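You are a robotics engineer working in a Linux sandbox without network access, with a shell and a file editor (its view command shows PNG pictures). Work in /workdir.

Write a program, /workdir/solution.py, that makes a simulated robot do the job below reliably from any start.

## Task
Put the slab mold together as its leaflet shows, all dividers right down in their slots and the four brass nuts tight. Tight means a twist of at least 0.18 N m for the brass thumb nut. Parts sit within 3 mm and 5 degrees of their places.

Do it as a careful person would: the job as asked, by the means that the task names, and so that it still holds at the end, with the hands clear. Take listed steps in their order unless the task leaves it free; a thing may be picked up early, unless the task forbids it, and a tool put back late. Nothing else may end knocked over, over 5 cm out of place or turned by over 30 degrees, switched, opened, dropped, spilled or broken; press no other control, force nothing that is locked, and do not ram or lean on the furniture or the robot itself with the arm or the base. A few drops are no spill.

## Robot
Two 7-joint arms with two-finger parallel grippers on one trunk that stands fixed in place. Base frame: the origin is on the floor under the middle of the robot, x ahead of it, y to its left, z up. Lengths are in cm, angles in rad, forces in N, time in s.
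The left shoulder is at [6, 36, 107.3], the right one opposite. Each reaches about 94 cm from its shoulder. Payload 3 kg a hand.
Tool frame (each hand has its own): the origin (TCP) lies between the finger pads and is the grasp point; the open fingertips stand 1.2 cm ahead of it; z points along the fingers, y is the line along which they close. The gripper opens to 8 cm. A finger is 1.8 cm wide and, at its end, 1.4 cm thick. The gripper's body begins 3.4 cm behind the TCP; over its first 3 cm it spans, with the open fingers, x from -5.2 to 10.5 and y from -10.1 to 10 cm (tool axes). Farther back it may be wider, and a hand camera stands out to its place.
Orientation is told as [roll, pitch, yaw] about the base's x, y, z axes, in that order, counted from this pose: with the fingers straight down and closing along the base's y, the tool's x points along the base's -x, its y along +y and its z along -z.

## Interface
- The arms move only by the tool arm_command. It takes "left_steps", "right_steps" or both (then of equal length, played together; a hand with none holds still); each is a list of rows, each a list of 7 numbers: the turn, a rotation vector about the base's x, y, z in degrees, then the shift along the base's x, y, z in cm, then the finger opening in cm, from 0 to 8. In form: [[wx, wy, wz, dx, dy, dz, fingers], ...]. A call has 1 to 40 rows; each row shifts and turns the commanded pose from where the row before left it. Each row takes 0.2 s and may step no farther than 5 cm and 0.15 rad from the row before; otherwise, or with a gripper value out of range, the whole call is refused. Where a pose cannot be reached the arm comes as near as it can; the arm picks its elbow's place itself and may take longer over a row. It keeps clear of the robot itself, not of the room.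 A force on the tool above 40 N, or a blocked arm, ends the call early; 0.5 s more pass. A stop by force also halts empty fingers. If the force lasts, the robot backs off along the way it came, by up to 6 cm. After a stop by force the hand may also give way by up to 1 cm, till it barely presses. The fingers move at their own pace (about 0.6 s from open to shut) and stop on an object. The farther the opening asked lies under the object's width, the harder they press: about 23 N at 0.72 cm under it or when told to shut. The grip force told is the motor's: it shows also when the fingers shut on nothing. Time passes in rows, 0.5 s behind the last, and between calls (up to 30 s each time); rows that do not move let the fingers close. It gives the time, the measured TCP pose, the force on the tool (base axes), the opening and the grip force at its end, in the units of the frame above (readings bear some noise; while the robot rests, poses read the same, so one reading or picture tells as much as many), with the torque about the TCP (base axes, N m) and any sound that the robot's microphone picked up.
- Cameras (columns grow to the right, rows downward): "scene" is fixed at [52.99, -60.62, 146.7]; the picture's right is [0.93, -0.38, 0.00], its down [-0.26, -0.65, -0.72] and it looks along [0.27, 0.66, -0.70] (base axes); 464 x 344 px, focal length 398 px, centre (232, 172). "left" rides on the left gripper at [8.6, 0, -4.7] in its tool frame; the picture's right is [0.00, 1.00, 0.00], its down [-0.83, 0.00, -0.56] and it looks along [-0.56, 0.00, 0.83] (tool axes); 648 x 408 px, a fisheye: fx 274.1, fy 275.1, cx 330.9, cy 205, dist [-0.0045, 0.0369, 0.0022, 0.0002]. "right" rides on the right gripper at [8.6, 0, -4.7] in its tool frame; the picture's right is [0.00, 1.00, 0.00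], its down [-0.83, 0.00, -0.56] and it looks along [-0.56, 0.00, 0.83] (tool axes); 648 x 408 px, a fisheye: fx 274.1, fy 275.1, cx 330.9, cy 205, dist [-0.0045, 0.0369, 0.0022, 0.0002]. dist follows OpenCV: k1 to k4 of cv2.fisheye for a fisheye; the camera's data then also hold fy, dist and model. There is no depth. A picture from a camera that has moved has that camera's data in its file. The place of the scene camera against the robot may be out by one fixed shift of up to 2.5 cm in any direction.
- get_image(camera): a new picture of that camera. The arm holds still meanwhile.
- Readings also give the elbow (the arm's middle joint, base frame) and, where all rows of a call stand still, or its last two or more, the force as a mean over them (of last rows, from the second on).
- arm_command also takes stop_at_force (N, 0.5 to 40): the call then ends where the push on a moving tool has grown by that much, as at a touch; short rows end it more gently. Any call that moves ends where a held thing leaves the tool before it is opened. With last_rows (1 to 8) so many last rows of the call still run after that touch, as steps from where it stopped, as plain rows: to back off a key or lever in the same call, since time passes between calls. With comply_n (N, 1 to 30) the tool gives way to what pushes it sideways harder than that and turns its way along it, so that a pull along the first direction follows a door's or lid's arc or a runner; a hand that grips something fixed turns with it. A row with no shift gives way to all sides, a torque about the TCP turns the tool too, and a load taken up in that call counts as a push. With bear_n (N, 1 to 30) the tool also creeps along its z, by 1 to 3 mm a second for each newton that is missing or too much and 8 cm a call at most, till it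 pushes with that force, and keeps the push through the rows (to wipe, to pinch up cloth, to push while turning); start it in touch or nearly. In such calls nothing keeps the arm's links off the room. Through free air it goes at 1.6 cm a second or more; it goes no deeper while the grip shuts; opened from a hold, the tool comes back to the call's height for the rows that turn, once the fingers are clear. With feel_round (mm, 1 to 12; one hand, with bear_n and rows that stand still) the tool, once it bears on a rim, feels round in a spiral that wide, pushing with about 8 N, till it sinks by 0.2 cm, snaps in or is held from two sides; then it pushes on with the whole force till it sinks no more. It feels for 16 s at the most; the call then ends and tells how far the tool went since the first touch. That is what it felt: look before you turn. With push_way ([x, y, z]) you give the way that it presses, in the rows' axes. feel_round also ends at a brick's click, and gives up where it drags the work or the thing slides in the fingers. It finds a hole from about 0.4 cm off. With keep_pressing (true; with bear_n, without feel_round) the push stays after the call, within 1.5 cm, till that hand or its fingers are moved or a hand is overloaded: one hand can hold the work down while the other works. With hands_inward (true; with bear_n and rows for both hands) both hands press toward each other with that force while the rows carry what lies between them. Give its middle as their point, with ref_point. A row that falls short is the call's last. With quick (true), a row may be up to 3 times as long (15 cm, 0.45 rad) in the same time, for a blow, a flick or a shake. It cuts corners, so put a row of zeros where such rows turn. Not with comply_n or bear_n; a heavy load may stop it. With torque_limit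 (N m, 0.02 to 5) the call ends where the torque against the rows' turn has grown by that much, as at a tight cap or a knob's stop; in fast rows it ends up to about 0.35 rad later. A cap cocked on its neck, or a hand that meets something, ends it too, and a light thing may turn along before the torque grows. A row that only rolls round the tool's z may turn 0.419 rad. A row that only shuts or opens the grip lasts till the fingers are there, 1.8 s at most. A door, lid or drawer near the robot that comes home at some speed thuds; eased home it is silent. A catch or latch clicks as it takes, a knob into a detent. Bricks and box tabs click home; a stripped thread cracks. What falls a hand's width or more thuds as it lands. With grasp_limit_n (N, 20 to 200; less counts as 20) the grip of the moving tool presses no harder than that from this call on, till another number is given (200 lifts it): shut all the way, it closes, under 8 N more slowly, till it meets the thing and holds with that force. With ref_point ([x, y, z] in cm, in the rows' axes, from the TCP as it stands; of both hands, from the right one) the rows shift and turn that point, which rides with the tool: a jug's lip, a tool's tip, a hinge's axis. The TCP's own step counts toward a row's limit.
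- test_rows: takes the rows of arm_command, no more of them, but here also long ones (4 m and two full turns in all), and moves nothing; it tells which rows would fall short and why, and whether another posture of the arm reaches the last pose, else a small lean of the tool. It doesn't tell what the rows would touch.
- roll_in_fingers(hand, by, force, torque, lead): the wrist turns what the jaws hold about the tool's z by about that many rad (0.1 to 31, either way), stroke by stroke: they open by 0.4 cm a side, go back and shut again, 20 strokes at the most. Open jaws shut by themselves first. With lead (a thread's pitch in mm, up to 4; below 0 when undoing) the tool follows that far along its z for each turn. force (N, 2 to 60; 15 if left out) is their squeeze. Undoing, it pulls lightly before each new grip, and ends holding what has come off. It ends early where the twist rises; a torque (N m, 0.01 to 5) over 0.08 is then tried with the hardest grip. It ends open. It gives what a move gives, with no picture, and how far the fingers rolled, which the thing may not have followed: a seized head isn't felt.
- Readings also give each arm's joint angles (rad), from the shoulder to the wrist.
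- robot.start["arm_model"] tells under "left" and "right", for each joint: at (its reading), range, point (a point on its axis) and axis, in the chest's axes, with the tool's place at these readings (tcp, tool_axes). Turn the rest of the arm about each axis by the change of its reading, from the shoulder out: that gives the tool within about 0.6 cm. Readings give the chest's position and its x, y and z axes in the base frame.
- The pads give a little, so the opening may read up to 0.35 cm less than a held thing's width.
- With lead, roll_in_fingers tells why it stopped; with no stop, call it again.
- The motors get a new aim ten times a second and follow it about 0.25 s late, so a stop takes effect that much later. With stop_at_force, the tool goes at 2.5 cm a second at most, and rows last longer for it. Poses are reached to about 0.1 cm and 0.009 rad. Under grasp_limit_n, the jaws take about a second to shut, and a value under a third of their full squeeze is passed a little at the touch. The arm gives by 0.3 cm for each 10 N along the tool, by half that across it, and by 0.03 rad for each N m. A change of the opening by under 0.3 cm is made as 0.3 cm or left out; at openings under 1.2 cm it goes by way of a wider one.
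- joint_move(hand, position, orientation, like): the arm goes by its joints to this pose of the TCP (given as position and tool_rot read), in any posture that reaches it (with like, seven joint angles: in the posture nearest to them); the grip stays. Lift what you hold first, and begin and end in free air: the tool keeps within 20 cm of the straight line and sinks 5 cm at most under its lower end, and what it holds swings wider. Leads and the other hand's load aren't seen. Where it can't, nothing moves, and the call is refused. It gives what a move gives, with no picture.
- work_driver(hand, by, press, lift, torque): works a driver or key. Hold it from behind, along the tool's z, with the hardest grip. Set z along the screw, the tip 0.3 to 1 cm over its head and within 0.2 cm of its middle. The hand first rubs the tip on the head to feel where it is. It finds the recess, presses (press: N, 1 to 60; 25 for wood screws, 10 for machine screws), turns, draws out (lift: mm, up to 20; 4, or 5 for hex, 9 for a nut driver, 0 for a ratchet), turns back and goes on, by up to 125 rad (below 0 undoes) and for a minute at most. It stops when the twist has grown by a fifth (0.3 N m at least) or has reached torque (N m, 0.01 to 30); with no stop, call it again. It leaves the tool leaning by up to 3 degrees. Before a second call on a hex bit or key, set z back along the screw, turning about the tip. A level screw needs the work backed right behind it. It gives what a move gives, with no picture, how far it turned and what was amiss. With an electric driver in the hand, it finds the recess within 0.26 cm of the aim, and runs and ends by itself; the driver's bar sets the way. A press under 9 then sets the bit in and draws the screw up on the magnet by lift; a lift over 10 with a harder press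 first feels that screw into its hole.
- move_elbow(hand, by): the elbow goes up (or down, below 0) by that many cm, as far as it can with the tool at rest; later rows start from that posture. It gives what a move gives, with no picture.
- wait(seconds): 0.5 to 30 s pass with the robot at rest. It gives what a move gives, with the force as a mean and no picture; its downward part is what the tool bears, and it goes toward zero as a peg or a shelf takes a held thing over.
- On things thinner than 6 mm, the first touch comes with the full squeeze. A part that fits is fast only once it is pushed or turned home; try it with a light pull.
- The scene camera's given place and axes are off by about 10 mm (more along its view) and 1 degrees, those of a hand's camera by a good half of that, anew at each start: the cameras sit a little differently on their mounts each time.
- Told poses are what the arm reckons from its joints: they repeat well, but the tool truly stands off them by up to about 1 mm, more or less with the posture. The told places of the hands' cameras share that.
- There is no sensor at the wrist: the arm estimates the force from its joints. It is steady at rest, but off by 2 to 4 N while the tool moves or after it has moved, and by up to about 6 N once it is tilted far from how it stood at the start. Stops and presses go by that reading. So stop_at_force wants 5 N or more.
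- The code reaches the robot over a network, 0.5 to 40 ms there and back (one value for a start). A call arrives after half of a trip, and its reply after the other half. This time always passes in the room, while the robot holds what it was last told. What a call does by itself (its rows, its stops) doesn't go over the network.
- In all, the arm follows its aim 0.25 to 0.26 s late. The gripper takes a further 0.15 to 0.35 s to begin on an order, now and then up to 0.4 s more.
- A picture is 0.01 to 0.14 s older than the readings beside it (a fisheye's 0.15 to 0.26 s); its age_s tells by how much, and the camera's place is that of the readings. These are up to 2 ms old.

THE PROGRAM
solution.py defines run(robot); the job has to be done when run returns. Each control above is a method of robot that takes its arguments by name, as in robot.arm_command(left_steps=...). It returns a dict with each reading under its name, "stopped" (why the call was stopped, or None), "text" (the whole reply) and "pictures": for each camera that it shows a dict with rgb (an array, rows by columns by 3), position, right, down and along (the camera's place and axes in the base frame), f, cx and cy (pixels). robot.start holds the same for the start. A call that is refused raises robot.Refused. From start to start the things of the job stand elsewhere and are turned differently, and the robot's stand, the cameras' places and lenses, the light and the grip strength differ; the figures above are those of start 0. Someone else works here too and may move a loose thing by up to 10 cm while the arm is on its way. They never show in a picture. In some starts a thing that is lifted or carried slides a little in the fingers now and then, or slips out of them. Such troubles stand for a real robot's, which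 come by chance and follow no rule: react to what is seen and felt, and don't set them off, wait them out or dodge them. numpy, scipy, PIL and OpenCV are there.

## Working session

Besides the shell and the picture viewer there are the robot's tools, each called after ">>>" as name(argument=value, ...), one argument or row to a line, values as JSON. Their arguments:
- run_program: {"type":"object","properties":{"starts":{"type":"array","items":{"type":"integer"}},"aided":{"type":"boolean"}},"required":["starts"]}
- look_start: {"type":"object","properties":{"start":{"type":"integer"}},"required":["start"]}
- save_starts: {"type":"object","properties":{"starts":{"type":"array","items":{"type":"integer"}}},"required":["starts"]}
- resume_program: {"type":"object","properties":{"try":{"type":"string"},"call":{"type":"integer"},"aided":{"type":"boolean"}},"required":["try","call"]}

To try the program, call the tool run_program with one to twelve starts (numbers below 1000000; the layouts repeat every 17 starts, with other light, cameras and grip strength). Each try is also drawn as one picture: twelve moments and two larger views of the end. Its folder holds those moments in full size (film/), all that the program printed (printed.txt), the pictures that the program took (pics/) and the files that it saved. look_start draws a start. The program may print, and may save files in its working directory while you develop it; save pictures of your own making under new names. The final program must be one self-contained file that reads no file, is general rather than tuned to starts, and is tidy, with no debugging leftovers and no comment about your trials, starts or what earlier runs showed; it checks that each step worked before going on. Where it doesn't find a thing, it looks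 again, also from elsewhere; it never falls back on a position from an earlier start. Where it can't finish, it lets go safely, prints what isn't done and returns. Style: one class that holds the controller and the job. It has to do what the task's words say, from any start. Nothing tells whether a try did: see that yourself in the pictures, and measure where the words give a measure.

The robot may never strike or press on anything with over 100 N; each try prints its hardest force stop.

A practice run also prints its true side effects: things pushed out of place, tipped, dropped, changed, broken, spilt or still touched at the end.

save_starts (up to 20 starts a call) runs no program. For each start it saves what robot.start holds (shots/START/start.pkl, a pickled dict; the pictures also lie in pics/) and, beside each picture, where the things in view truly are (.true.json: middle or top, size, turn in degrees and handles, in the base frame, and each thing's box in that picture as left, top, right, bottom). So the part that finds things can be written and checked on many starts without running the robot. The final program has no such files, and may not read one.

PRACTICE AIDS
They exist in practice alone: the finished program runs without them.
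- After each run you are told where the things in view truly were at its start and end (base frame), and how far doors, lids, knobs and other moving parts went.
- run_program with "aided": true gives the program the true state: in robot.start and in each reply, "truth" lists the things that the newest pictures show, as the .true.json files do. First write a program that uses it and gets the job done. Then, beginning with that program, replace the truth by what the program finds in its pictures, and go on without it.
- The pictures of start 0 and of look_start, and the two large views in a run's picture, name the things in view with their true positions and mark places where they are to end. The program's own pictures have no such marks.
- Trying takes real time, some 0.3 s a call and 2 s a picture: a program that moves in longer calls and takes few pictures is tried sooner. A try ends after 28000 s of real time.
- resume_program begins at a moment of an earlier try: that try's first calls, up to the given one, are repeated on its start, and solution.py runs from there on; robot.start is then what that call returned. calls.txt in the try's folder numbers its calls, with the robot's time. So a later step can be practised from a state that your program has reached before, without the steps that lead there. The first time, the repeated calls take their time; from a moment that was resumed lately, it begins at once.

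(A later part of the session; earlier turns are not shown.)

>>> run_program(
  starts=[19,22,24,28,32,35,43,44,48,42,34,38],
  aided=true,
)

```text
start 19: the program ran to its end; ended at 117 s after 101 calls; force stops 0; side effects: none; picture: runs/016_start19/film.png
truly, at the start (base frame, cm): long mold wall middle [80.1, 26.6, 76.0], turned 0.0 degrees; short mold wall middle [63.6, -6.6, 76.0], turned 64.0 degrees; long divider middle [78.0, -9.9, 77.5], turned 3.0 degrees; long mold wall middle [81.8, 30.3, 76.0], turned 0.0 degrees; short mold wall middle [63.0, 17.9, 76.0], turned 68.0 degrees; long divider middle [78.2, -13.2, 77.5], turned 3.0 degrees; cross divider middle [78.4, -16.5, 77.5], turned 3.0 degrees; cross divider middle [78.6, -19.8, 77.5], turned 3.0 degrees; cross divider middle [78.8, -23.0, 77.5], turned 3.0 degrees; cross divider middle [79.0, -26.3, 77.5], turned 3.0 degrees; brass thumb nut middle [66.3, 38.8, 74.7], turned 113.0 degrees; brass thumb nut middle [62.0, 33.9, 74.7], turned 78.0 degrees; brass thumb nut middle [84.1, 41.7, 74.7], turned -68.0 degrees; brass thumb nut middle [92.6, 39.2, 74.7], turned 148.0 degrees; purple soap wedge middle [65.1, 45.8, 76.2], turned -179.0 degrees; red soap peony middle [73.9, 47.9, 76.1], turned 50.0 degrees
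truly, at the end (base frame, cm): long mold wall middle [80.1, 26.6, 76.0], turned 0.0 degrees; short mold wall middle [63.6, -6.6, 76.0], turned 64.0 degrees; long divider middle [78.0, -9.9, 77.5], turned 3.0 degrees; long mold wall middle [81.8, 30.3, 76.0], turned 0.0 degrees; short mold wall middle [63.0, 17.9, 76.0], turned 68.0 degrees; long divider middle [78.2, -13.2, 77.5], turned 3.0 degrees; cross divider middle [78.4, -16.5, 77.5], turned 3.0 degrees; cross divider middle [78.6, -19.8, 77.5], turned 3.0 degrees; cross divider middle [78.8, -23.0, 77.5], turned 3.0 degrees; cross divider middle [79.0, -26.3, 77.5], turned 3.0 degrees; brass thumb nut middle [66.3, 38.8, 74.7], turned 113.0 degrees; brass thumb nut middle [62.0, 33.9, 74.7], turned 78.0 degrees; brass thumb nut middle [84.1, 41.7, 74.7], turned -68.0 degrees; brass thumb nut middle [92.6, 39.2, 74.7], turned 148.0 degrees; slab mold base middle [80.0, 6.8, 77.7], turned -90.0 degrees; purple soap wedge middle [65.1, 45.8, 76.2], turned -179.0 degrees
the first long wall RuntimeError('a long wall is out of reach') real 286

start 22: the program ran to its end; ended at 1532 s after 1166 calls; force stops 0; side effects: none; picture: runs/016_start22/film.png
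truly, at the start (base frame, cm): long mold wall middle [79.4, 23.2, 76.0], turned -4.0 degrees; short mold wall middle [65.6, -2.3, 76.0], turned 84.0 degrees; long divider middle [71.4, -12.2, 77.5], turned 4.0 degrees; long mold wall middle [78.1, 29.6, 76.0], turned -3.0 degrees; short mold wall middle [63.3, 13.7, 76.0], turned 58.0 degrees; long divider middle [71.6, -15.5, 77.5], turned 4.0 degrees; cross divider middle [71.9, -18.8, 77.5], turned 4.0 degrees; cross divider middle [72.1, -22.1, 77.5], turned 4.0 degrees; cross divider middle [72.3, -25.4, 77.5], turned 4.0 degrees; cross divider middle [72.5, -28.7, 77.5], turned 4.0 degrees; brass thumb nut middle [62.2, 34.0, 74.7], turned -159.0 degrees; brass thumb nut middle [74.0, 36.6, 74.7], turned 130.0 degrees; brass thumb nut middle [68.3, 36.1, 74.7], turned 111.0 degrees; brass thumb nut middle [93.6, 32.0, 74.7], turned 83.0 degrees; purple soap wedge middle [65.1, 45.8, 76.2], turned -179.0 degrees; divider holder middle [72.0, -20.5, 74.9], turned -86.0 degrees
truly, at the end (base frame, cm): long mold wall middle [59.4, 6.8, 78.2], turned 90.0 degrees; short mold wall middle [66.4, -2.7, 78.2], turned -179.0 degrees; long divider middle [69.7, -7.6, 75.5], turned 2.0 degrees; long mold wall middle [73.4, 6.9, 78.2], turned -90.0 degrees; short mold wall middle [66.4, 16.5, 78.2], turned 0.0 degrees; long divider middle [63.1, 25.4, 74.1], turned 0.0 degrees; cross divider middle [71.8, -18.2, 77.5], turned 4.0 degrees; cross divider middle [72.0, -21.3, 77.5], turned 4.0 degrees; cross divider middle [72.3, -24.5, 77.5], turned 4.0 degrees; cross divider middle [72.5, -28.0, 77.5], turned 4.0 degrees; brass thumb nut middle [74.0, 36.6, 74.7], turned 130.0 degrees; brass thumb nut middle [93.6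, 32.0, 74.7], turned 83.0 degrees; red soap peony middle [80.5, 54.5, 76.1], turned 120.0 degrees; red soap peony middle [73.9, 54.5, 76.1], turned -20.0 degrees; big yellow soap peony middle [80.5, 61.1, 76.1], turned -90.0 degrees; flower drying board middle [77.2, 54.5, 74.9], turned -90.0 degrees
long divider 1 RuntimeError('a long divider could not be found and taken') real 1270

start 24: the program ran to its end; ended at 2632 s after 1042 calls; force stops 1, the hardest at 40 N; side effects: none; picture: runs/016_start24/film.png
truly, at the start (base frame, cm): long mold wall middle [81.9, 22.9, 76.0], turned 1.0 degrees; short mold wall middle [63.0, -10.8, 76.0], turned -106.0 degrees; long divider middle [83.3, -10.8, 77.5], turned 0.0 degrees; long mold wall middle [79.3, 27.0, 76.0], turned -1.0 degrees; short mold wall middle [64.6, 12.4, 76.0], turned -62.0 degrees; long divider middle [83.3, -14.1, 77.5], turned 0.0 degrees; cross divider middle [83.3, -17.4, 77.5], turned 0.0 degrees; cross divider middle [83.3, -20.7, 77.5], turned 0.0 degrees; cross divider middle [83.3, -24.0, 77.5], turned 0.0 degrees; cross divider middle [83.3, -27.3, 77.5], turned 0.0 degrees; brass thumb nut middle [62.2, 35.4, 74.7], turned -113.0 degrees; brass thumb nut middle [76.1, 38.3, 74.7], turned 97.0 degrees; brass thumb nut middle [86.2, 32.6, 74.7], turned -50.0 degrees; brass thumb nut middle [86.3, 39.7, 74.7], turned -177.0 degrees; purple soap wedge middle [65.1, 45.8, 76.2], turned -179.0 degrees; red soap peony middle [73.9, 47.9, 76.1], turned 50.0 degrees
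truly, at the end (base frame, cm): long mold wall middle [58.3, 7.2, 78.2], turned 90.0 degrees; short mold wall middle [65.4, -2.4, 78.2], turned -180.0 degrees; long divider middle [67.4, 7.2, 79.1], turned 90.0 degrees; long mold wall middle [72.2, 7.2, 78.2], turned -90.0 degrees; short mold wall middle [65.3, 16.8, 78.2], turned 0.0 degrees; long divider middle [63.3, 7.2, 79.1], turned 90.0 degrees; cross divider middle [65.3, 12.7, 79.1], turned 0.0 degrees; cross divider middle [65.3, 9.0, 79.1], turned 0.0 degrees; cross divider middle [65.3, 5.4, 79.1], turned 0.0 degrees; cross divider middle [65.3, 1.7, 79.1], turned 0.0 degrees; brass thumb nut middle [58.3, 18.4, 80.9], turned -128.0 degrees; brass thumb nut middle [58.3, -4.0, 80.9], turned 43.0 degrees; brass thumb nut middle [72.1, 18.4, 80.9], turned -99.0 degrees; brass thumb nut middle [72.1, -4.0, 80.9], turned 130.0 degrees; purple soap wedge middle [65.1, 45.8, 76.2], turned -179.0 degrees; purple soap wedge middle [64.7, 53.3, 76.2], turned 3.0 degrees
putting the mold back RuntimeError('the base could not be slid to its place') real 2907

start 28: the program ran to its end; ended at 940 s after 617 calls; force stops 0; side effects: none; picture: runs/016_start28/film.png
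truly, at the start (base frame, cm): long mold wall middle [80.6, 25.0, 76.0], turned -9.0 degrees; short mold wall middle [66.3, -14.2, 76.0], turned 77.0 degrees; long divider middle [82.2, -11.9, 77.5], turned 13.0 degrees; long mold wall middle [79.2, 30.9, 76.0], turned -2.0 degrees; short mold wall middle [63.9, 18.8, 76.0], turned -84.0 degrees; long divider middle [83.0, -15.1, 77.5], turned 13.0 degrees; cross divider middle [83.7, -18.4, 77.5], turned 13.0 degrees; cross divider middle [84.4, -21.6, 77.5], turned 13.0 degrees; cross divider middle [85.2, -24.8, 77.5], turned 13.0 degrees; cross divider middle [85.9, -28.0, 77.5], turned 13.0 degrees; brass thumb nut middle [70.6, 36.3, 74.7], turned -2.0 degrees; brass thumb nut middle [75.3, 36.3, 74.7], turned -164.0 degrees; brass thumb nut middle [80.5, 36.8, 74.7], turned 86.0 degrees; brass thumb nut middle [92.3, 38.4, 74.7], turned 110.0 degrees; purple soap wedge middle [65.1, 45.8, 76.2], turned -179.0 degrees; divider holder middle [84.1, -20.0, 74.9], turned -77.0 degrees
truly, at the end (base frame, cm): long mold wall middle [73.1, 7.0, 78.2], turned -90.0 degrees; short mold wall middle [66.1, -2.6, 78.2], turned 180.0 degrees; long divider middle [64.2, 7.0, 79.1], turned 89.0 degrees; long mold wall middle [59.2, 7.1, 78.2], turned 90.0 degrees; short mold wall middle [66.3, 16.6, 78.2], turned 0.0 degrees; long divider middle [68.3, 7.0, 79.1], turned 89.0 degrees; cross divider middle [66.1, 1.5, 79.1], turned 0.0 degrees; cross divider middle [66.2, 5.2, 79.1], turned 0.0 degrees; cross divider middle [85.5, -25.5, 77.5], turned 14.0 degrees; cross divider middle [86.2, -28.7, 77.5], turned 14.0 degrees; brass thumb nut middle [70.6, 36.3, 74.7], turned -2.0 degrees; brass thumb nut middle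 [75.3, 36.3, 74.7], turned -164.0 degrees; brass thumb nut middle [80.5, 36.8, 74.7], turned 86.0 degrees; brass thumb nut middle [92.3, 38.4, 74.7], turned 110.0 degrees; big yellow soap peony middle [80.5, 61.1, 76.1], turned -90.0 degrees; red soap peony middle [80.5, 54.5, 76.1], turned 120.0 degrees
cross divider 3 RuntimeError('a cross divider is out of reach') real 1310

start 32: the program ran to its end; ended at 716 s after 544 calls; force stops 0; side effects: slab cross3 is still touched; picture: runs/016_start32/film.png
truly, at the start (base frame, cm): long mold wall middle [81.7, 24.9, 76.0], turned -5.0 degrees; short mold wall middle [63.7, -3.8, 76.0], turned -101.0 degrees; long divider middle [80.0, -13.2, 77.5], turned -3.0 degrees; long mold wall middle [77.3, 31.5, 76.0], turned 4.0 degrees; short mold wall middle [64.6, 12.6, 76.0], turned -124.0 degrees; long divider middle [79.9, -16.5, 77.5], turned -3.0 degrees; cross divider middle [79.7, -19.8, 77.5], turned -3.0 degrees; cross divider middle [79.5, -23.1, 77.5], turned -3.0 degrees; cross divider middle [79.4, -26.4, 77.5], turned -3.0 degrees; cross divider middle [79.2, -29.7, 77.5], turned -3.0 degrees; brass thumb nut middle [64.4, 37.8, 74.7], turned -128.0 degrees; brass thumb nut middle [64.0, 25.0, 74.7], turned 115.0 degrees; brass thumb nut middle [78.1, 40.9, 74.7], turned 67.0 degrees; brass thumb nut middle [88.4, 39.3, 74.7], turned 112.0 degrees; purple soap wedge middle [65.1, 45.8, 76.2], turned -179.0 degrees; divider holder middle [79.6, -21.4, 74.9], turned -93.0 degrees
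truly, at the end (base frame, cm): long mold wall middle [73.1, 6.9, 78.2], turned -90.0 degrees; short mold wall middle [66.1, -2.8, 78.2], turned -180.0 degrees; long divider middle [68.2, 6.9, 79.1], turned 90.0 degrees; long mold wall middle [59.2, 6.8, 78.2], turned 90.0 degrees; short mold wall middle [66.1, 16.4, 78.2], turned 0.0 degrees; long divider middle [64.1, 6.8, 79.1], turned 90.0 degrees; cross divider middle [66.2, 1.4, 79.1], turned 0.0 degrees; cross divider middle [79.5, -23.5, 77.5], turned -4.0 degrees; cross divider middle [79.3, -26.7, 77.5], turned -4.0 degrees; cross divider middle [66.0, 4.9, 87.8], turned 0.0 degrees; brass thumb nut middle [64.4, 37.8, 74.7], turned -128.0 degrees; brass thumb nut middle [64.0, 25.0, 74.7], turned 115.0 degrees; brass thumb nut middle [78.1, 40.9, 74.7], turned 67.0 degrees; brass thumb nut middle [88.4, 39.3, 74.7], turned 112.0 degrees; slab mold base middle [66.2, 6.9, 77.7], turned -90.0 degrees; purple soap wedge middle [65.1, 45.8, 76.2], turned -179.0 degrees
cross divider 2 RuntimeError('the mold is not to be seen') real 779

start 35: the program ran to its end; ended at 578 s after 435 calls; force stops 0; side effects: none; picture: runs/016_start35/film.png
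truly, at the start (base frame, cm): long mold wall middle [82.5, 34.9, 76.0], turned 6.0 degrees; short mold wall middle [68.3, 9.8, 76.0], turned -82.0 degrees; long divider middle [73.3, -2.0, 77.5], turned -5.0 degrees; long mold wall middle [81.0, 40.3, 76.0], turned 0.0 degrees; short mold wall middle [64.3, 23.2, 76.0], turned 129.0 degrees; long divider middle [73.1, -5.3, 77.5], turned -5.0 degrees; cross divider middle [72.8, -8.6, 77.5], turned -5.0 degrees; cross divider middle [72.5, -11.9, 77.5], turned -5.0 degrees; cross divider middle [72.2, -15.2, 77.5], turned -5.0 degrees; cross divider middle [72.0, -18.5, 77.5], turned -5.0 degrees; brass thumb nut middle [61.4, 43.0, 74.7], turned -162.0 degrees; brass thumb nut middle [67.6, 46.6, 74.7], turned 176.0 degrees; brass thumb nut middle [76.3, 46.7, 74.7], turned 12.0 degrees; brass thumb nut middle [88.0, 50.7, 74.7], turned 25.0 degrees; divider holder middle [72.7, -10.2, 74.9], turned -95.0 degrees; purple soap wedge middle [65.1, 55.8, 76.2], turned -179.0 degrees
truly, at the end (base frame, cm): long mold wall middle [64.2, 17.0, 78.2], turned 90.0 degrees; short mold wall middle [71.2, 26.6, 78.2], turned 0.0 degrees; long divider middle [69.2, 17.0, 79.1], turned -90.0 degrees; long mold wall middle [78.2, 17.0, 78.2], turned -90.0 degrees; short mold wall middle [71.3, 7.4, 78.2], turned 180.0 degrees; long divider middle [73.0, -5.7, 77.5], turned -5.0 degrees; cross divider middle [72.8, -9.0, 77.5], turned -5.0 degrees; cross divider middle [72.5, -12.2, 77.5], turned -5.0 degrees; cross divider middle [72.2, -15.5, 77.5], turned -5.0 degrees; cross divider middle [71.9, -18.8, 77.5], turned -5.0 degrees; brass thumb nut middle [61.4, 43.0, 74.7], turned -162.0 degrees; brass thumb nut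 middle [67.6, 46.6, 74.7], turned 176.0 degrees; brass thumb nut middle [76.3, 46.7, 74.7], turned 12.0 degrees; brass thumb nut middle [88.0, 50.7, 74.7], turned 25.0 degrees; red soap peony middle [80.5, 64.5, 76.1], turned 120.0 degrees; red soap peony middle [73.9, 57.9, 76.1], turned 50.0 degrees
long divider 2 RuntimeError('a long divider is out of reach') real 645

start 43: the program ran to its end; ended at 1356 s after 863 calls; force stops 0; side effects: none; picture: runs/016_start43/film.png
truly, at the start (base frame, cm): long mold wall middle [79.1, 24.4, 76.0], turned 1.0 degrees; short mold wall middle [90.8, -21.3, 76.0], turned 84.0 degrees; long divider middle [75.5, -13.0, 77.5], turned 6.0 degrees; long mold wall middle [82.3, 29.0, 76.0], turned 5.0 degrees; short mold wall middle [65.9, 13.1, 76.0], turned 78.0 degrees; long divider middle [75.8, -16.3, 77.5], turned 6.0 degrees; cross divider middle [76.1, -19.6, 77.5], turned 6.0 degrees; cross divider middle [76.4, -22.9, 77.5], turned 6.0 degrees; cross divider middle [76.8, -26.2, 77.5], turned 6.0 degrees; cross divider middle [77.1, -29.5, 77.5], turned 6.0 degrees; brass thumb nut middle [65.6, 33.3, 74.7], turned -170.0 degrees; brass thumb nut middle [73.7, 34.4, 74.7], turned 154.0 degrees; brass thumb nut middle [81.4, 33.7, 74.7], turned -1.0 degrees; brass thumb nut middle [87.3, 40.3, 74.7], turned 75.0 degrees; divider holder middle [76.3, -21.2, 74.9], turned -84.0 degrees; purple soap wedge middle [65.1, 45.8, 76.2], turned -179.0 degrees
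truly, at the end (base frame, cm): long mold wall middle [73.6, 7.2, 78.2], turned -89.0 degrees; short mold wall middle [66.8, -2.5, 78.2], turned -179.0 degrees; long divider middle [68.7, 7.1, 79.1], turned 90.0 degrees; long mold wall middle [59.7, 7.0, 78.2], turned 91.0 degrees; short mold wall middle [66.6, 16.7, 78.2], turned 1.0 degrees; long divider middle [64.6, 7.1, 79.1], turned 90.0 degrees; cross divider middle [76.2, -20.0, 77.9], turned 6.0 degrees; cross divider middle [76.3, -21.8, 77.5], turned 6.0 degrees; cross divider middle [66.7, 5.2, 79.1], turned 1.0 degrees; cross divider middle [66.7, 1.6, 79.1], turned 1.0 degrees; brass thumb nut middle [65.6, 33.3, 74.7], turned -170.0 degrees; brass thumb nut middle [73.7, 34.4, 74.7], turned 154.0 degrees; brass thumb nut middle [81.4, 33.7, 74.7], turned -1.0 degrees; brass thumb nut middle [87.3, 40.3, 74.7], turned 75.0 degrees; slab mold base middle [66.6, 7.0, 77.7], turned -89.0 degrees; purple soap wedge middle [65.1, 45.8, 76.2], turned -179.0 degrees
cross divider 3 RuntimeError('a cross divider is out of reach') real 1618

start 44: the program ran to its end; ended at 311 s after 207 calls; force stops 0; side effects: none; picture: runs/016_start44/film.png
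truly, at the start (base frame, cm): long mold wall middle [84.0, 23.7, 76.0], turned -3.0 degrees; short mold wall middle [64.2, -5.2, 76.0], turned 34.0 degrees; long divider middle [74.6, -12.6, 77.5], turned 2.0 degrees; long mold wall middle [93.1, 38.8, 76.0], turned 63.0 degrees; short mold wall middle [63.7, 12.7, 76.0], turned -56.0 degrees; long divider middle [74.7, -15.9, 77.5], turned 2.0 degrees; cross divider middle [74.9, -19.2, 77.5], turned 2.0 degrees; cross divider middle [75.0, -22.5, 77.5], turned 2.0 degrees; cross divider middle [75.1, -25.8, 77.5], turned 2.0 degrees; cross divider middle [75.3, -29.1, 77.5], turned 2.0 degrees; brass thumb nut middle [62.9, 25.9, 74.7], turned 163.0 degrees; brass thumb nut middle [72.2, 35.8, 74.7], turned 37.0 degrees; brass thumb nut middle [76.4, 28.5, 74.7], turned -159.0 degrees; brass thumb nut middle [78.7, 34.4, 74.7], turned 9.0 degrees; divider holder middle [74.9, -20.9, 74.9], turned -88.0 degrees; purple soap wedge middle [65.1, 45.8, 76.2], turned -179.0 degrees
truly, at the end (base frame, cm): long mold wall middle [59.6, 6.7, 78.2], turned 90.0 degrees; short mold wall middle [64.6, 6.7, 78.2], turned -90.0 degrees; long divider middle [74.6, -12.6, 77.5], turned 2.0 degrees; long mold wall middle [93.1, 38.8, 76.0], turned 63.0 degrees; short mold wall middle [68.6, 6.8, 78.2], turned -90.0 degrees; long divider middle [74.7, -15.9, 77.5], turned 2.0 degrees; cross divider middle [74.9, -19.2, 77.5], turned 2.0 degrees; cross divider middle [75.0, -22.5, 77.5], turned 2.0 degrees; cross divider middle [75.1, -25.8, 77.5], turned 2.0 degrees; cross divider middle [75.3, -29.1, 77.5], turned 2.0 degrees; brass thumb nut middle [62.9, 25.9, 74.7], turned 163.0 degrees; brass thumb nut middle [72.2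, 35.8, 74.7], turned 37.0 degrees; brass thumb nut middle [76.4, 28.5, 74.7], turned -159.0 degrees; brass thumb nut middle [78.7, 34.4, 74.7], turned 9.0 degrees; slab mold base middle [66.6, 6.8, 77.7], turned -90.0 degrees; divider holder middle [74.9, -20.9, 74.9], turned -88.0 degrees
the second long wall RuntimeError('a long wall is out of reach') real 418

start 48: the program ran to its end; ended at 1396 s after 1044 calls; force stops 0; side effects: none; picture: runs/016_start48/film.png
truly, at the start (base frame, cm): long mold wall middle [78.3, 25.3, 76.0], turned 1.0 degrees; short mold wall middle [65.5, -20.4, 76.0], turned 110.0 degrees; long divider middle [83.3, -11.3, 77.5], turned 4.0 degrees; long mold wall middle [82.5, 29.3, 76.0], turned -1.0 degrees; short mold wall middle [63.3, 13.3, 76.0], turned 145.0 degrees; long divider middle [83.6, -14.6, 77.5], turned 4.0 degrees; cross divider middle [83.8, -17.9, 77.5], turned 4.0 degrees; cross divider middle [84.1, -21.2, 77.5], turned 4.0 degrees; cross divider middle [84.3, -24.5, 77.5], turned 4.0 degrees; cross divider middle [84.6, -27.8, 77.5], turned 4.0 degrees; brass thumb nut middle [65.0, 36.6, 74.7], turned 86.0 degrees; brass thumb nut middle [71.1, 35.1, 74.7], turned 44.0 degrees; brass thumb nut middle [79.3, 35.4, 74.7], turned -21.0 degrees; brass thumb nut middle [91.2, 36.0, 74.7], turned 175.0 degrees; purple soap wedge middle [65.1, 45.8, 76.2], turned -179.0 degrees; red soap peony middle [73.9, 47.9, 76.1], turned 50.0 degrees
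truly, at the end (base frame, cm): long mold wall middle [59.5, 6.7, 78.2], turned 90.0 degrees; short mold wall middle [65.5, -20.4, 76.0], turned 110.0 degrees; long divider middle [83.3, -11.3, 77.5], turned 4.0 degrees; long mold wall middle [82.6, 32.0, 74.9], turned 0.0 degrees; short mold wall middle [64.5, 6.8, 78.2], turned -89.0 degrees; long divider middle [83.6, -14.6, 77.5], turned 4.0 degrees; cross divider middle [83.8, -17.9, 77.5], turned 4.0 degrees; cross divider middle [84.1, -21.2, 77.5], turned 4.0 degrees; cross divider middle [84.3, -24.5, 77.5], turned 4.0 degrees; cross divider middle [84.6, -27.8, 77.5], turned 4.0 degrees; brass thumb nut middle [71.0, 35.3, 74.7], turned 44.0 degrees; brass thumb nut middle [79.3, 35.4, 74.7], turned -21.0 degrees; brass thumb nut middle [91.2, 36.0, 74.7], turned 175.0 degrees; red soap peony middle [73.9, 47.9, 76.1], turned 50.0 degrees; red soap peony middle [73.9, 54.5, 76.1], turned -20.0 degrees; red soap peony middle [80.5, 54.5, 76.1], turned 120.0 degrees
the second long wall RuntimeError('a long wall could not be found and taken') real 1157

start 42: the program ran to its end; ended at 831 s after 601 calls; force stops 0; side effects: slab cross0 is still touched; picture: runs/016_start42/film.png
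truly, at the start (base frame, cm): long mold wall middle [87.5, 25.7, 76.0], turned 1.0 degrees; short mold wall middle [67.3, -6.0, 76.0], turned 103.0 degrees; long divider middle [82.3, -9.3, 77.5], turned -1.0 degrees; long mold wall middle [81.0, 30.8, 76.0], turned 2.0 degrees; short mold wall middle [64.5, 14.4, 76.0], turned -135.0 degrees; long divider middle [82.3, -12.6, 77.5], turned -1.0 degrees; cross divider middle [82.2, -15.9, 77.5], turned -1.0 degrees; cross divider middle [82.2, -19.2, 77.5], turned -1.0 degrees; cross divider middle [82.1, -22.5, 77.5], turned -1.0 degrees; cross divider middle [82.1, -25.8, 77.5], turned -1.0 degrees; brass thumb nut middle [66.5, 39.1, 74.7], turned -163.0 degrees; brass thumb nut middle [63.0, 23.2, 74.7], turned 125.0 degrees; brass thumb nut middle [76.7, 39.5, 74.7], turned -11.0 degrees; brass thumb nut middle [90.9, 42.9, 74.7], turned -115.0 degrees; purple soap wedge middle [65.1, 45.8, 76.2], turned -179.0 degrees; red soap peony middle [73.9, 47.9, 76.1], turned 50.0 degrees
truly, at the end (base frame, cm): long mold wall middle [73.3, 7.1, 78.2], turned -89.0 degrees; short mold wall middle [66.5, -2.5, 78.2], turned -179.0 degrees; long divider middle [68.4, 7.1, 79.1], turned 91.0 degrees; long mold wall middle [59.4, 7.0, 78.2], turned 91.0 degrees; short mold wall middle [66.2, 16.6, 78.2], turned 1.0 degrees; long divider middle [64.3, 7.1, 79.1], turned 91.0 degrees; cross divider middle [65.9, 12.6, 87.8], turned 1.0 degrees; cross divider middle [66.3, 8.9, 79.1], turned 1.0 degrees; cross divider middle [66.4, 5.3, 79.1], turned 1.0 degrees; cross divider middle [66.4, 1.6, 79.1], turned 1.0 degrees; brass thumb nut middle [66.5, 39.1, 74.7], turned -163.0 degrees; brass thumb nut middle [63.0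, 23.2, 74.7], turned 125.0 degrees; brass thumb nut middle [76.7, 39.5, 74.7], turned -11.0 degrees; brass thumb nut middle [90.9, 42.9, 74.7], turned -115.0 degrees; slab mold base middle [66.3, 7.0, 77.7], turned -89.0 degrees; purple soap wedge middle [65.1, 45.8, 76.2], turned -179.0 degrees
cross divider 4 RuntimeError('the mold is not to be seen') real 924

start 34: the program ran to its end; ended at 2008 s after 858 calls; force stops 0; side effects: none; picture: runs/016_start34/film.png
truly, at the start (base frame, cm): long mold wall middle [83.0, 24.2, 76.0], turned 3.0 degrees; short mold wall middle [63.7, -2.0, 76.0], turned 125.0 degrees; long divider middle [71.7, -11.4, 77.5], turned -3.0 degrees; long mold wall middle [81.7, 28.8, 76.0], turned -2.0 degrees; short mold wall middle [63.9, 18.7, 76.0], turned -67.0 degrees; long divider middle [71.5, -14.7, 77.5], turned -3.0 degrees; cross divider middle [71.3, -18.0, 77.5], turned -3.0 degrees; cross divider middle [71.1, -21.3, 77.5], turned -3.0 degrees; cross divider middle [70.9, -24.5, 77.5], turned -3.0 degrees; cross divider middle [70.7, -27.8, 77.5], turned -3.0 degrees; brass thumb nut middle [72.1, 40.1, 74.7], turned 162.0 degrees; brass thumb nut middle [65.7, 29.4, 74.7], turned 2.0 degrees; brass thumb nut middle [77.1, 35.8, 74.7], turned -150.0 degrees; brass thumb nut middle [85.8, 33.9, 74.7], turned 105.0 degrees; purple soap wedge middle [65.1, 45.8, 76.2], turned -179.0 degrees; divider holder middle [71.2, -19.6, 74.9], turned -93.0 degrees
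truly, at the end (base frame, cm): long mold wall middle [86.7, 6.8, 78.2], turned -90.0 degrees; short mold wall middle [79.8, -2.8, 78.2], turned -180.0 degrees; long divider middle [81.8, 6.8, 79.1], turned 90.0 degrees; long mold wall middle [72.8, 6.8, 78.2], turned 90.0 degrees; short mold wall middle [79.9, 16.4, 78.2], turned 0.0 degrees; long divider middle [77.7, 6.8, 79.1], turned 90.0 degrees; cross divider middle [79.8, 4.9, 79.1], turned 0.0 degrees; cross divider middle [79.8, 12.3, 79.1], turned 0.0 degrees; cross divider middle [79.8, 8.6, 79.1], turned 0.0 degrees; cross divider middle [79.8, 1.3, 79.1], turned 0.0 degrees; brass thumb nut middle [86.7, 17.9, 80.9], turned 149.0 degrees; brass thumb nut middle [72.9, 17.9, 80.9], turned -10.0 degrees; brass thumb nut middle [72.9, -4.5, 80.9], turned 158.0 degrees; brass thumb nut middle [86.7, -4.5, 80.9], turned 51.0 degrees; slab mold base middle [79.8, 6.7, 77.7], turned -90.0 degrees; divider holder middle [71.2, -20.2, 74.9], turned -93.0 degrees
ALL DONE real 2319

start 38: the program ran to its end; ended at 836 s after 632 calls; force stops 0; side effects: slab cross1 is still touched; picture: runs/016_start38/film.png
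truly, at the start (base frame, cm): long mold wall middle [78.3, 24.2, 76.0], turned 4.0 degrees; short mold wall middle [65.5, 5.4, 76.0], turned -113.0 degrees; long divider middle [78.3, -12.7, 77.5], turned 1.0 degrees; long mold wall middle [84.4, 29.7, 76.0], turned -2.0 degrees; short mold wall middle [59.2, 19.6, 76.0], turned 85.0 degrees; long divider middle [78.3, -16.0, 77.5], turned 1.0 degrees; cross divider middle [78.4, -19.3, 77.5], turned 1.0 degrees; cross divider middle [78.4, -22.6, 77.5], turned 1.0 degrees; cross divider middle [78.4, -25.9, 77.5], turned 1.0 degrees; cross divider middle [78.5, -29.2, 77.5], turned 1.0 degrees; brass thumb nut middle [69.6, 35.3, 74.7], turned -112.0 degrees; brass thumb nut middle [64.1, 35.5, 74.7], turned 170.0 degrees; brass thumb nut middle [83.0, 38.0, 74.7], turned -151.0 degrees; brass thumb nut middle [92.4, 36.8, 74.7], turned -104.0 degrees; purple soap wedge middle [64.7, 68.3, 76.2], turned -2.0 degrees; purple soap wedge middle [65.1, 60.8, 76.2], turned 178.0 degrees
truly, at the end (base frame, cm): long mold wall middle [59.2, 6.8, 78.2], turned 91.0 degrees; short mold wall middle [66.1, 16.4, 78.2], turned 1.0 degrees; long divider middle [68.2, 6.9, 79.1], turned 91.0 degrees; long mold wall middle [73.1, 7.0, 78.2], turned -89.0 degrees; short mold wall middle [66.3, -2.8, 78.2], turned -179.0 degrees; long divider middle [64.1, 6.8, 79.1], turned 91.0 degrees; cross divider middle [78.4, -19.6, 77.6], turned 1.0 degrees; cross divider middle [65.4, 8.5, 87.8], turned 1.0 degrees; cross divider middle [66.2, 5.0, 79.1], turned 1.0 degrees; cross divider middle [66.2, 1.4, 79.1], turned 1.0 degrees; brass thumb nut middle [69.6, 35.3, 74.7], turned -112.0 degrees; brass thumb nut middle [64.1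, 35.5, 74.7], turned 170.0 degrees; brass thumb nut middle [83.0, 38.0, 74.7], turned -151.0 degrees; brass thumb nut middle [92.4, 36.8, 74.7], turned -104.0 degrees; slab mold base middle [66.1, 6.9, 77.7], turned -89.0 degrees; purple soap wedge middle [65.1, 45.8, 76.2], turned -179.0 degrees
cross divider 3 RuntimeError('the mold is not to be seen') real 853
```

```bash
cd /workdir
for s in 22 48; do echo "#### $s"; grep -n -E "UNSTEADY|REGRIP|SEARCH|INSERT|STOP|TEXT|STEP|approach|found|NOT ARR|measure False" runs/016_start$s/log.txt | cut -c1-210 | awk '/STEP 5|STEP 2 /{c++} c>=1' | head -42; done
```

```text
#### 22
40:211 310s === STEP 2 the second long wall
43:223 326s approach True long left cost 1.5 off 0.0 lean 0 skew 0.00 [78.17 29.59 74.03]
49:260 371s STOP arm_command stopped in row 31 (left hand): force's line, as far along as t
50:260 371s NOT ARRIVED left [73.38  6.93 79.15] [73.38, 6.98, 79.52]  [-0.3, -0.3, -0.5]
52:260 371s INSERT long True 0 [0.01 0.05 0.13 0.01 -0.03 0.17]
54:263 376s === STEP 3 short wall 1
57:273 386s approach True short left cost 2.1 off 0.0 lean 0 skew 0.00 [64.67  6.83 76.21]
64:298 419s INSERT short True 0 [0.06 -0.06 0.09 0.06 -0.02 0.11]
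66:301 425s === STEP 4 short wall 2
69:313 438s approach True short left cost 1.5 off 0.0 lean 0 skew 0.00 [68.53  6.9  76.21]
75:338 472s STOP arm_command stopped in row 24 (left hand): force's line, as far along as t
76:338 472s NOT ARRIVED left [66.37 -2.89 79.2 ] [66.34, -2.74, 79.44]  [-1.7, 0.1, -1.6]
78:338 472s INSERT short True 0 [-0.03 0.05 0.07 -0.03 0.08 0.06]
80:341 478s === STEP 5 long divider 1
83:352 491s approach True blue right cost 1.0 off 0.0 lean 0 skew 0.00 [ 71.63 -15.34  74.7 ]
87:368 510s   measure False blue[right] m0.23 n202 [0.00 0.11 0.08 -0.21 0.06 -0.05] E[-0.13 0.04 0.14] y0.1 t0
88:368 510s UNSTEADY blue 0.31
92:382 535s REGRIP True
95:393 547s UNSTEADY blue 0.31
99:407 570s REGRIP True
101:418 583s   measure False blue[right] m0.26 n205 [-0.12 0.14 0.04 0.28 -0.05 0.06] E[-0.17 0.18 -0.14] y0.3 t1
102:418 583s UNSTEADY blue 0.31
103:423 592s TEXT right hand out of reach, approached as far as the arm can: row 4 (row 4: the arm is stretched; short by 0.6 cm and 0.0 rad)
104:423 592s NOT ARRIVED right [69.88 23.86 88.42] [65.87, 18.2, 89.93] [0.703, 1.237, 0.099, 0.531, -0.093, 1.37, 0.747] [0.5, -0.2, -1.5]
106:425 595s TEXT right hand out of reach, approached as far as the arm can: row 3 (row 3: the arm is stretched; short by 0.4 cm and 0.0 rad)
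107:426 596s TEXT right hand out of reach, approached as far as the arm can: row 3 (row 3: the arm is stretched; short by 0.4 cm and 0.0 rad)
108:426 596s NOT ARRIVED right [70.   24.   79.02] [65.87, 18.36, 89.0] [0.719, 1.255, 0.058, 0.518, -0.052, 1.36, 0.745] [1.6, -0.3, -1.9]
110:427 599s REGRIP False
112:481 664s found missing ['blue'] b(66,7)66 b(71,-12)80 y(72,-19)86 y(73,-29)93 y(72,-22)85 y(72,-25)87 n(74,37)88 n(94,32)84 n(62,34)71 n(68,36)69 h(72,-20)60
113:481 664s SEARCH done
116:492 685s approach True blue right cost 0.8 off 0.0 lean 0 skew 0.00 [ 71.42 -11.75  74.66]
118:495 690s STOP arm_command stopped in row 3 (right hand): the held thing left the tool; the commanded pose is now the measured one
119:495 690s NOT ARRIVED right [ 71.43 -11.88  88.42] [71.4, -11.86, 85.35]  [0.8, -0.3, -1.7]
121:557 757s found missing ['blue'] b(66,7)66 y(72,-22)85 y(72,-25)87 n(74,37)88 n(94,32)84 n(62,34)71 n(68,36)69 h(72,-20)60 b(71,-12)89 y(72,-18)91 y(72,-25)85
122:557 757s SEARCH done
125:568 782s approach True blue right cost 0.8 off 0.0 lean 0 skew 0.00 [ 71.38 -11.52  74.66]
128:574 790s STOP arm_command stopped in row 2 (right hand): the held thing left the tool; the commanded pose is now the measured one
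129:574 790s TEXT heard: thud
130:574 790s NOT ARRIVED right [68.22 -6.12 89.92] [68.23, -6.18, 90.01]  [1.3, 0.8, -0.4]
132:584 800s   measure False blue[right] m0.08 n200 [0.07 0.09 0.07 -0.16 0.11 -0.11] E[-5.36 14.25 12.19] y88.1 t60
133:584 800s UNSTEADY blue 0.0
135:644 865s found missing ['blue'] b(66,7)66 y(72,-22)85 n(74,37)88 n(94,32)84 n(62,34)71 n(68,36)69 h(72,-20)60 y(72,-18)91 y(72,-25)85 y(73,-28)89
#### 48
50:348 475s === STEP 2 the second long wall
51:408 544s found missing ['long', 'short'] b(66,7)69 s(65,-20)94 b(84,-15)86 b(83,-11)85 y(84,-18)86 y(84,-21)79 y(84,-24)81 y(85,-28)85 n(91,36)88 n(65,37)83 n(79,35)79 n(71,35)71 h(84,-19)63
52:408 544s SEARCH done
53:462 618s found missing ['long', 'short'] b(66,7)69 s(65,-20)94 b(84,-15)86 b(83,-11)85 y(84,-18)86 y(84,-21)79 y(84,-24)81 y(85,-28)85 n(91,36)88 n(65,37)83 n(79,35)79 n(71,35)71 h(84,-19)63
54:462 618s SEARCH done
55:522 698s found missing ['long', 'short'] b(66,7)69 s(65,-20)94 b(84,-15)86 b(83,-11)85 y(84,-18)86 y(84,-21)79 y(84,-24)81 y(85,-28)85 n(91,36)88 n(65,37)83 n(79,35)79 n(71,35)71 h(84,-19)63
56:522 698s SEARCH done
57:582 778s found missing ['long', 'short'] b(66,7)69 s(65,-20)94 b(84,-15)86 b(83,-11)85 y(84,-18)86 y(84,-21)79 y(84,-24)81 y(85,-28)85 n(91,36)88 n(65,37)83 n(79,35)79 n(71,35)71 h(84,-19)63
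58:582 778s SEARCH done
59:636 852s found missing ['long', 'short'] b(66,7)69 s(65,-20)94 b(84,-15)86 b(83,-11)85 y(84,-18)86 y(84,-21)79 y(84,-24)81 y(85,-28)85 n(91,36)88 n(65,37)83 n(79,35)79 n(71,35)71 h(84,-19)63
60:636 852s SEARCH done
61:696 928s found missing ['long', 'short'] b(66,7)69 s(65,-20)94 b(84,-15)86 b(83,-11)85 y(84,-18)86 y(84,-21)79 y(84,-24)81 y(85,-28)85 n(91,36)88 n(65,37)83 n(79,35)79 n(71,35)71 h(84,-19)63
62:696 928s SEARCH done
63:756 1006s found missing ['long', 'short'] b(66,7)69 s(65,-20)94 b(84,-15)86 b(83,-11)85 y(84,-18)86 y(84,-21)79 y(84,-24)81 y(85,-28)85 n(91,36)88 n(65,37)83 n(79,35)79 n(71,35)71 h(84,-19)63
64:756 1006s SEARCH done
65:810 1080s found missing ['long', 'short'] b(66,7)69 s(65,-20)94 b(84,-15)86 b(83,-11)85 y(84,-18)86 y(84,-21)79 y(84,-24)81 y(85,-28)85 n(91,36)88 n(65,37)83 n(79,35)79 n(71,35)71 h(84,-19)63
66:810 1080s SEARCH done
67:870 1157s found missing ['long', 'short'] b(66,7)69 s(65,-20)94 b(84,-15)86 b(83,-11)85 y(84,-18)86 y(84,-21)79 y(84,-24)81 y(85,-28)85 n(91,36)88 n(65,37)83 n(79,35)79 n(71,35)71 h(84,-19)63
68:870 1157s SEARCH done
69:930 1240s found missing ['long', 'short'] b(66,7)69 s(65,-20)94 b(84,-15)86 b(83,-11)85 y(84,-18)86 y(84,-21)79 y(84,-24)81 y(85,-28)85 n(91,36)88 n(65,37)83 n(79,35)79 n(71,35)71 h(84,-19)63
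70:930 1240s SEARCH done
71:984 1316s found missing ['long', 'short'] b(66,7)69 s(65,-20)94 b(84,-15)86 b(83,-11)85 y(84,-18)86 y(84,-21)79 y(84,-24)81 y(85,-28)85 n(91,36)88 n(65,37)83 n(79,35)79 n(71,35)71 h(84,-19)63
72:984 1316s SEARCH done
73:1044 1396s found missing ['long', 'short'] b(66,7)69 s(65,-20)94 b(84,-15)86 b(83,-11)85 y(84,-18)86 y(84,-21)79 y(84,-24)81 y(85,-28)85 n(91,36)88 n(65,37)83 n(79,35)79 n(71,35)71 h(84,-19)63
74:1044 1396s SEARCH done
83:    raise RuntimeError(f'a {NAME[kind]} could not be found and taken')
84:RuntimeError: a long wall could not be found and taken
86:1044 1396s end the second long wall RuntimeError('a long wall could not be found and taken')
```

```bash
cd /workdir && ls && wc -l src/*.py dev/*.py
```

```text
dev
pics
runs
shots
solution.py
src
src_v1
start0
v
   269 src/a_head.py
   214 src/b_see.py
   159 src/c_find.py
   165 src/d_move.py
   362 src/e_job.py
    23 dev/basic.py
    15 dev/build.py
    16 dev/c1.py
    12 dev/dumps.py
     9 dev/ed.py
    23 dev/eng.py
   157 dev/eng2.py
    42 dev/g1.py
    43 dev/g2.py
    43 dev/g3.py
    21 dev/g4.py
    25 dev/lay.py
    16 dev/lib.py
    10 dev/mont.py
    29 dev/off.py
  1169 dev/sol.py
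    18 dev/t_edge.py
    23 dev/t_find.py
    16 dev/t_map.py
    23 dev/t_plan.py
    18 dev/t_round.py
   114 dev/tail.py
    12 dev/x_nut.py
  3046 total
```

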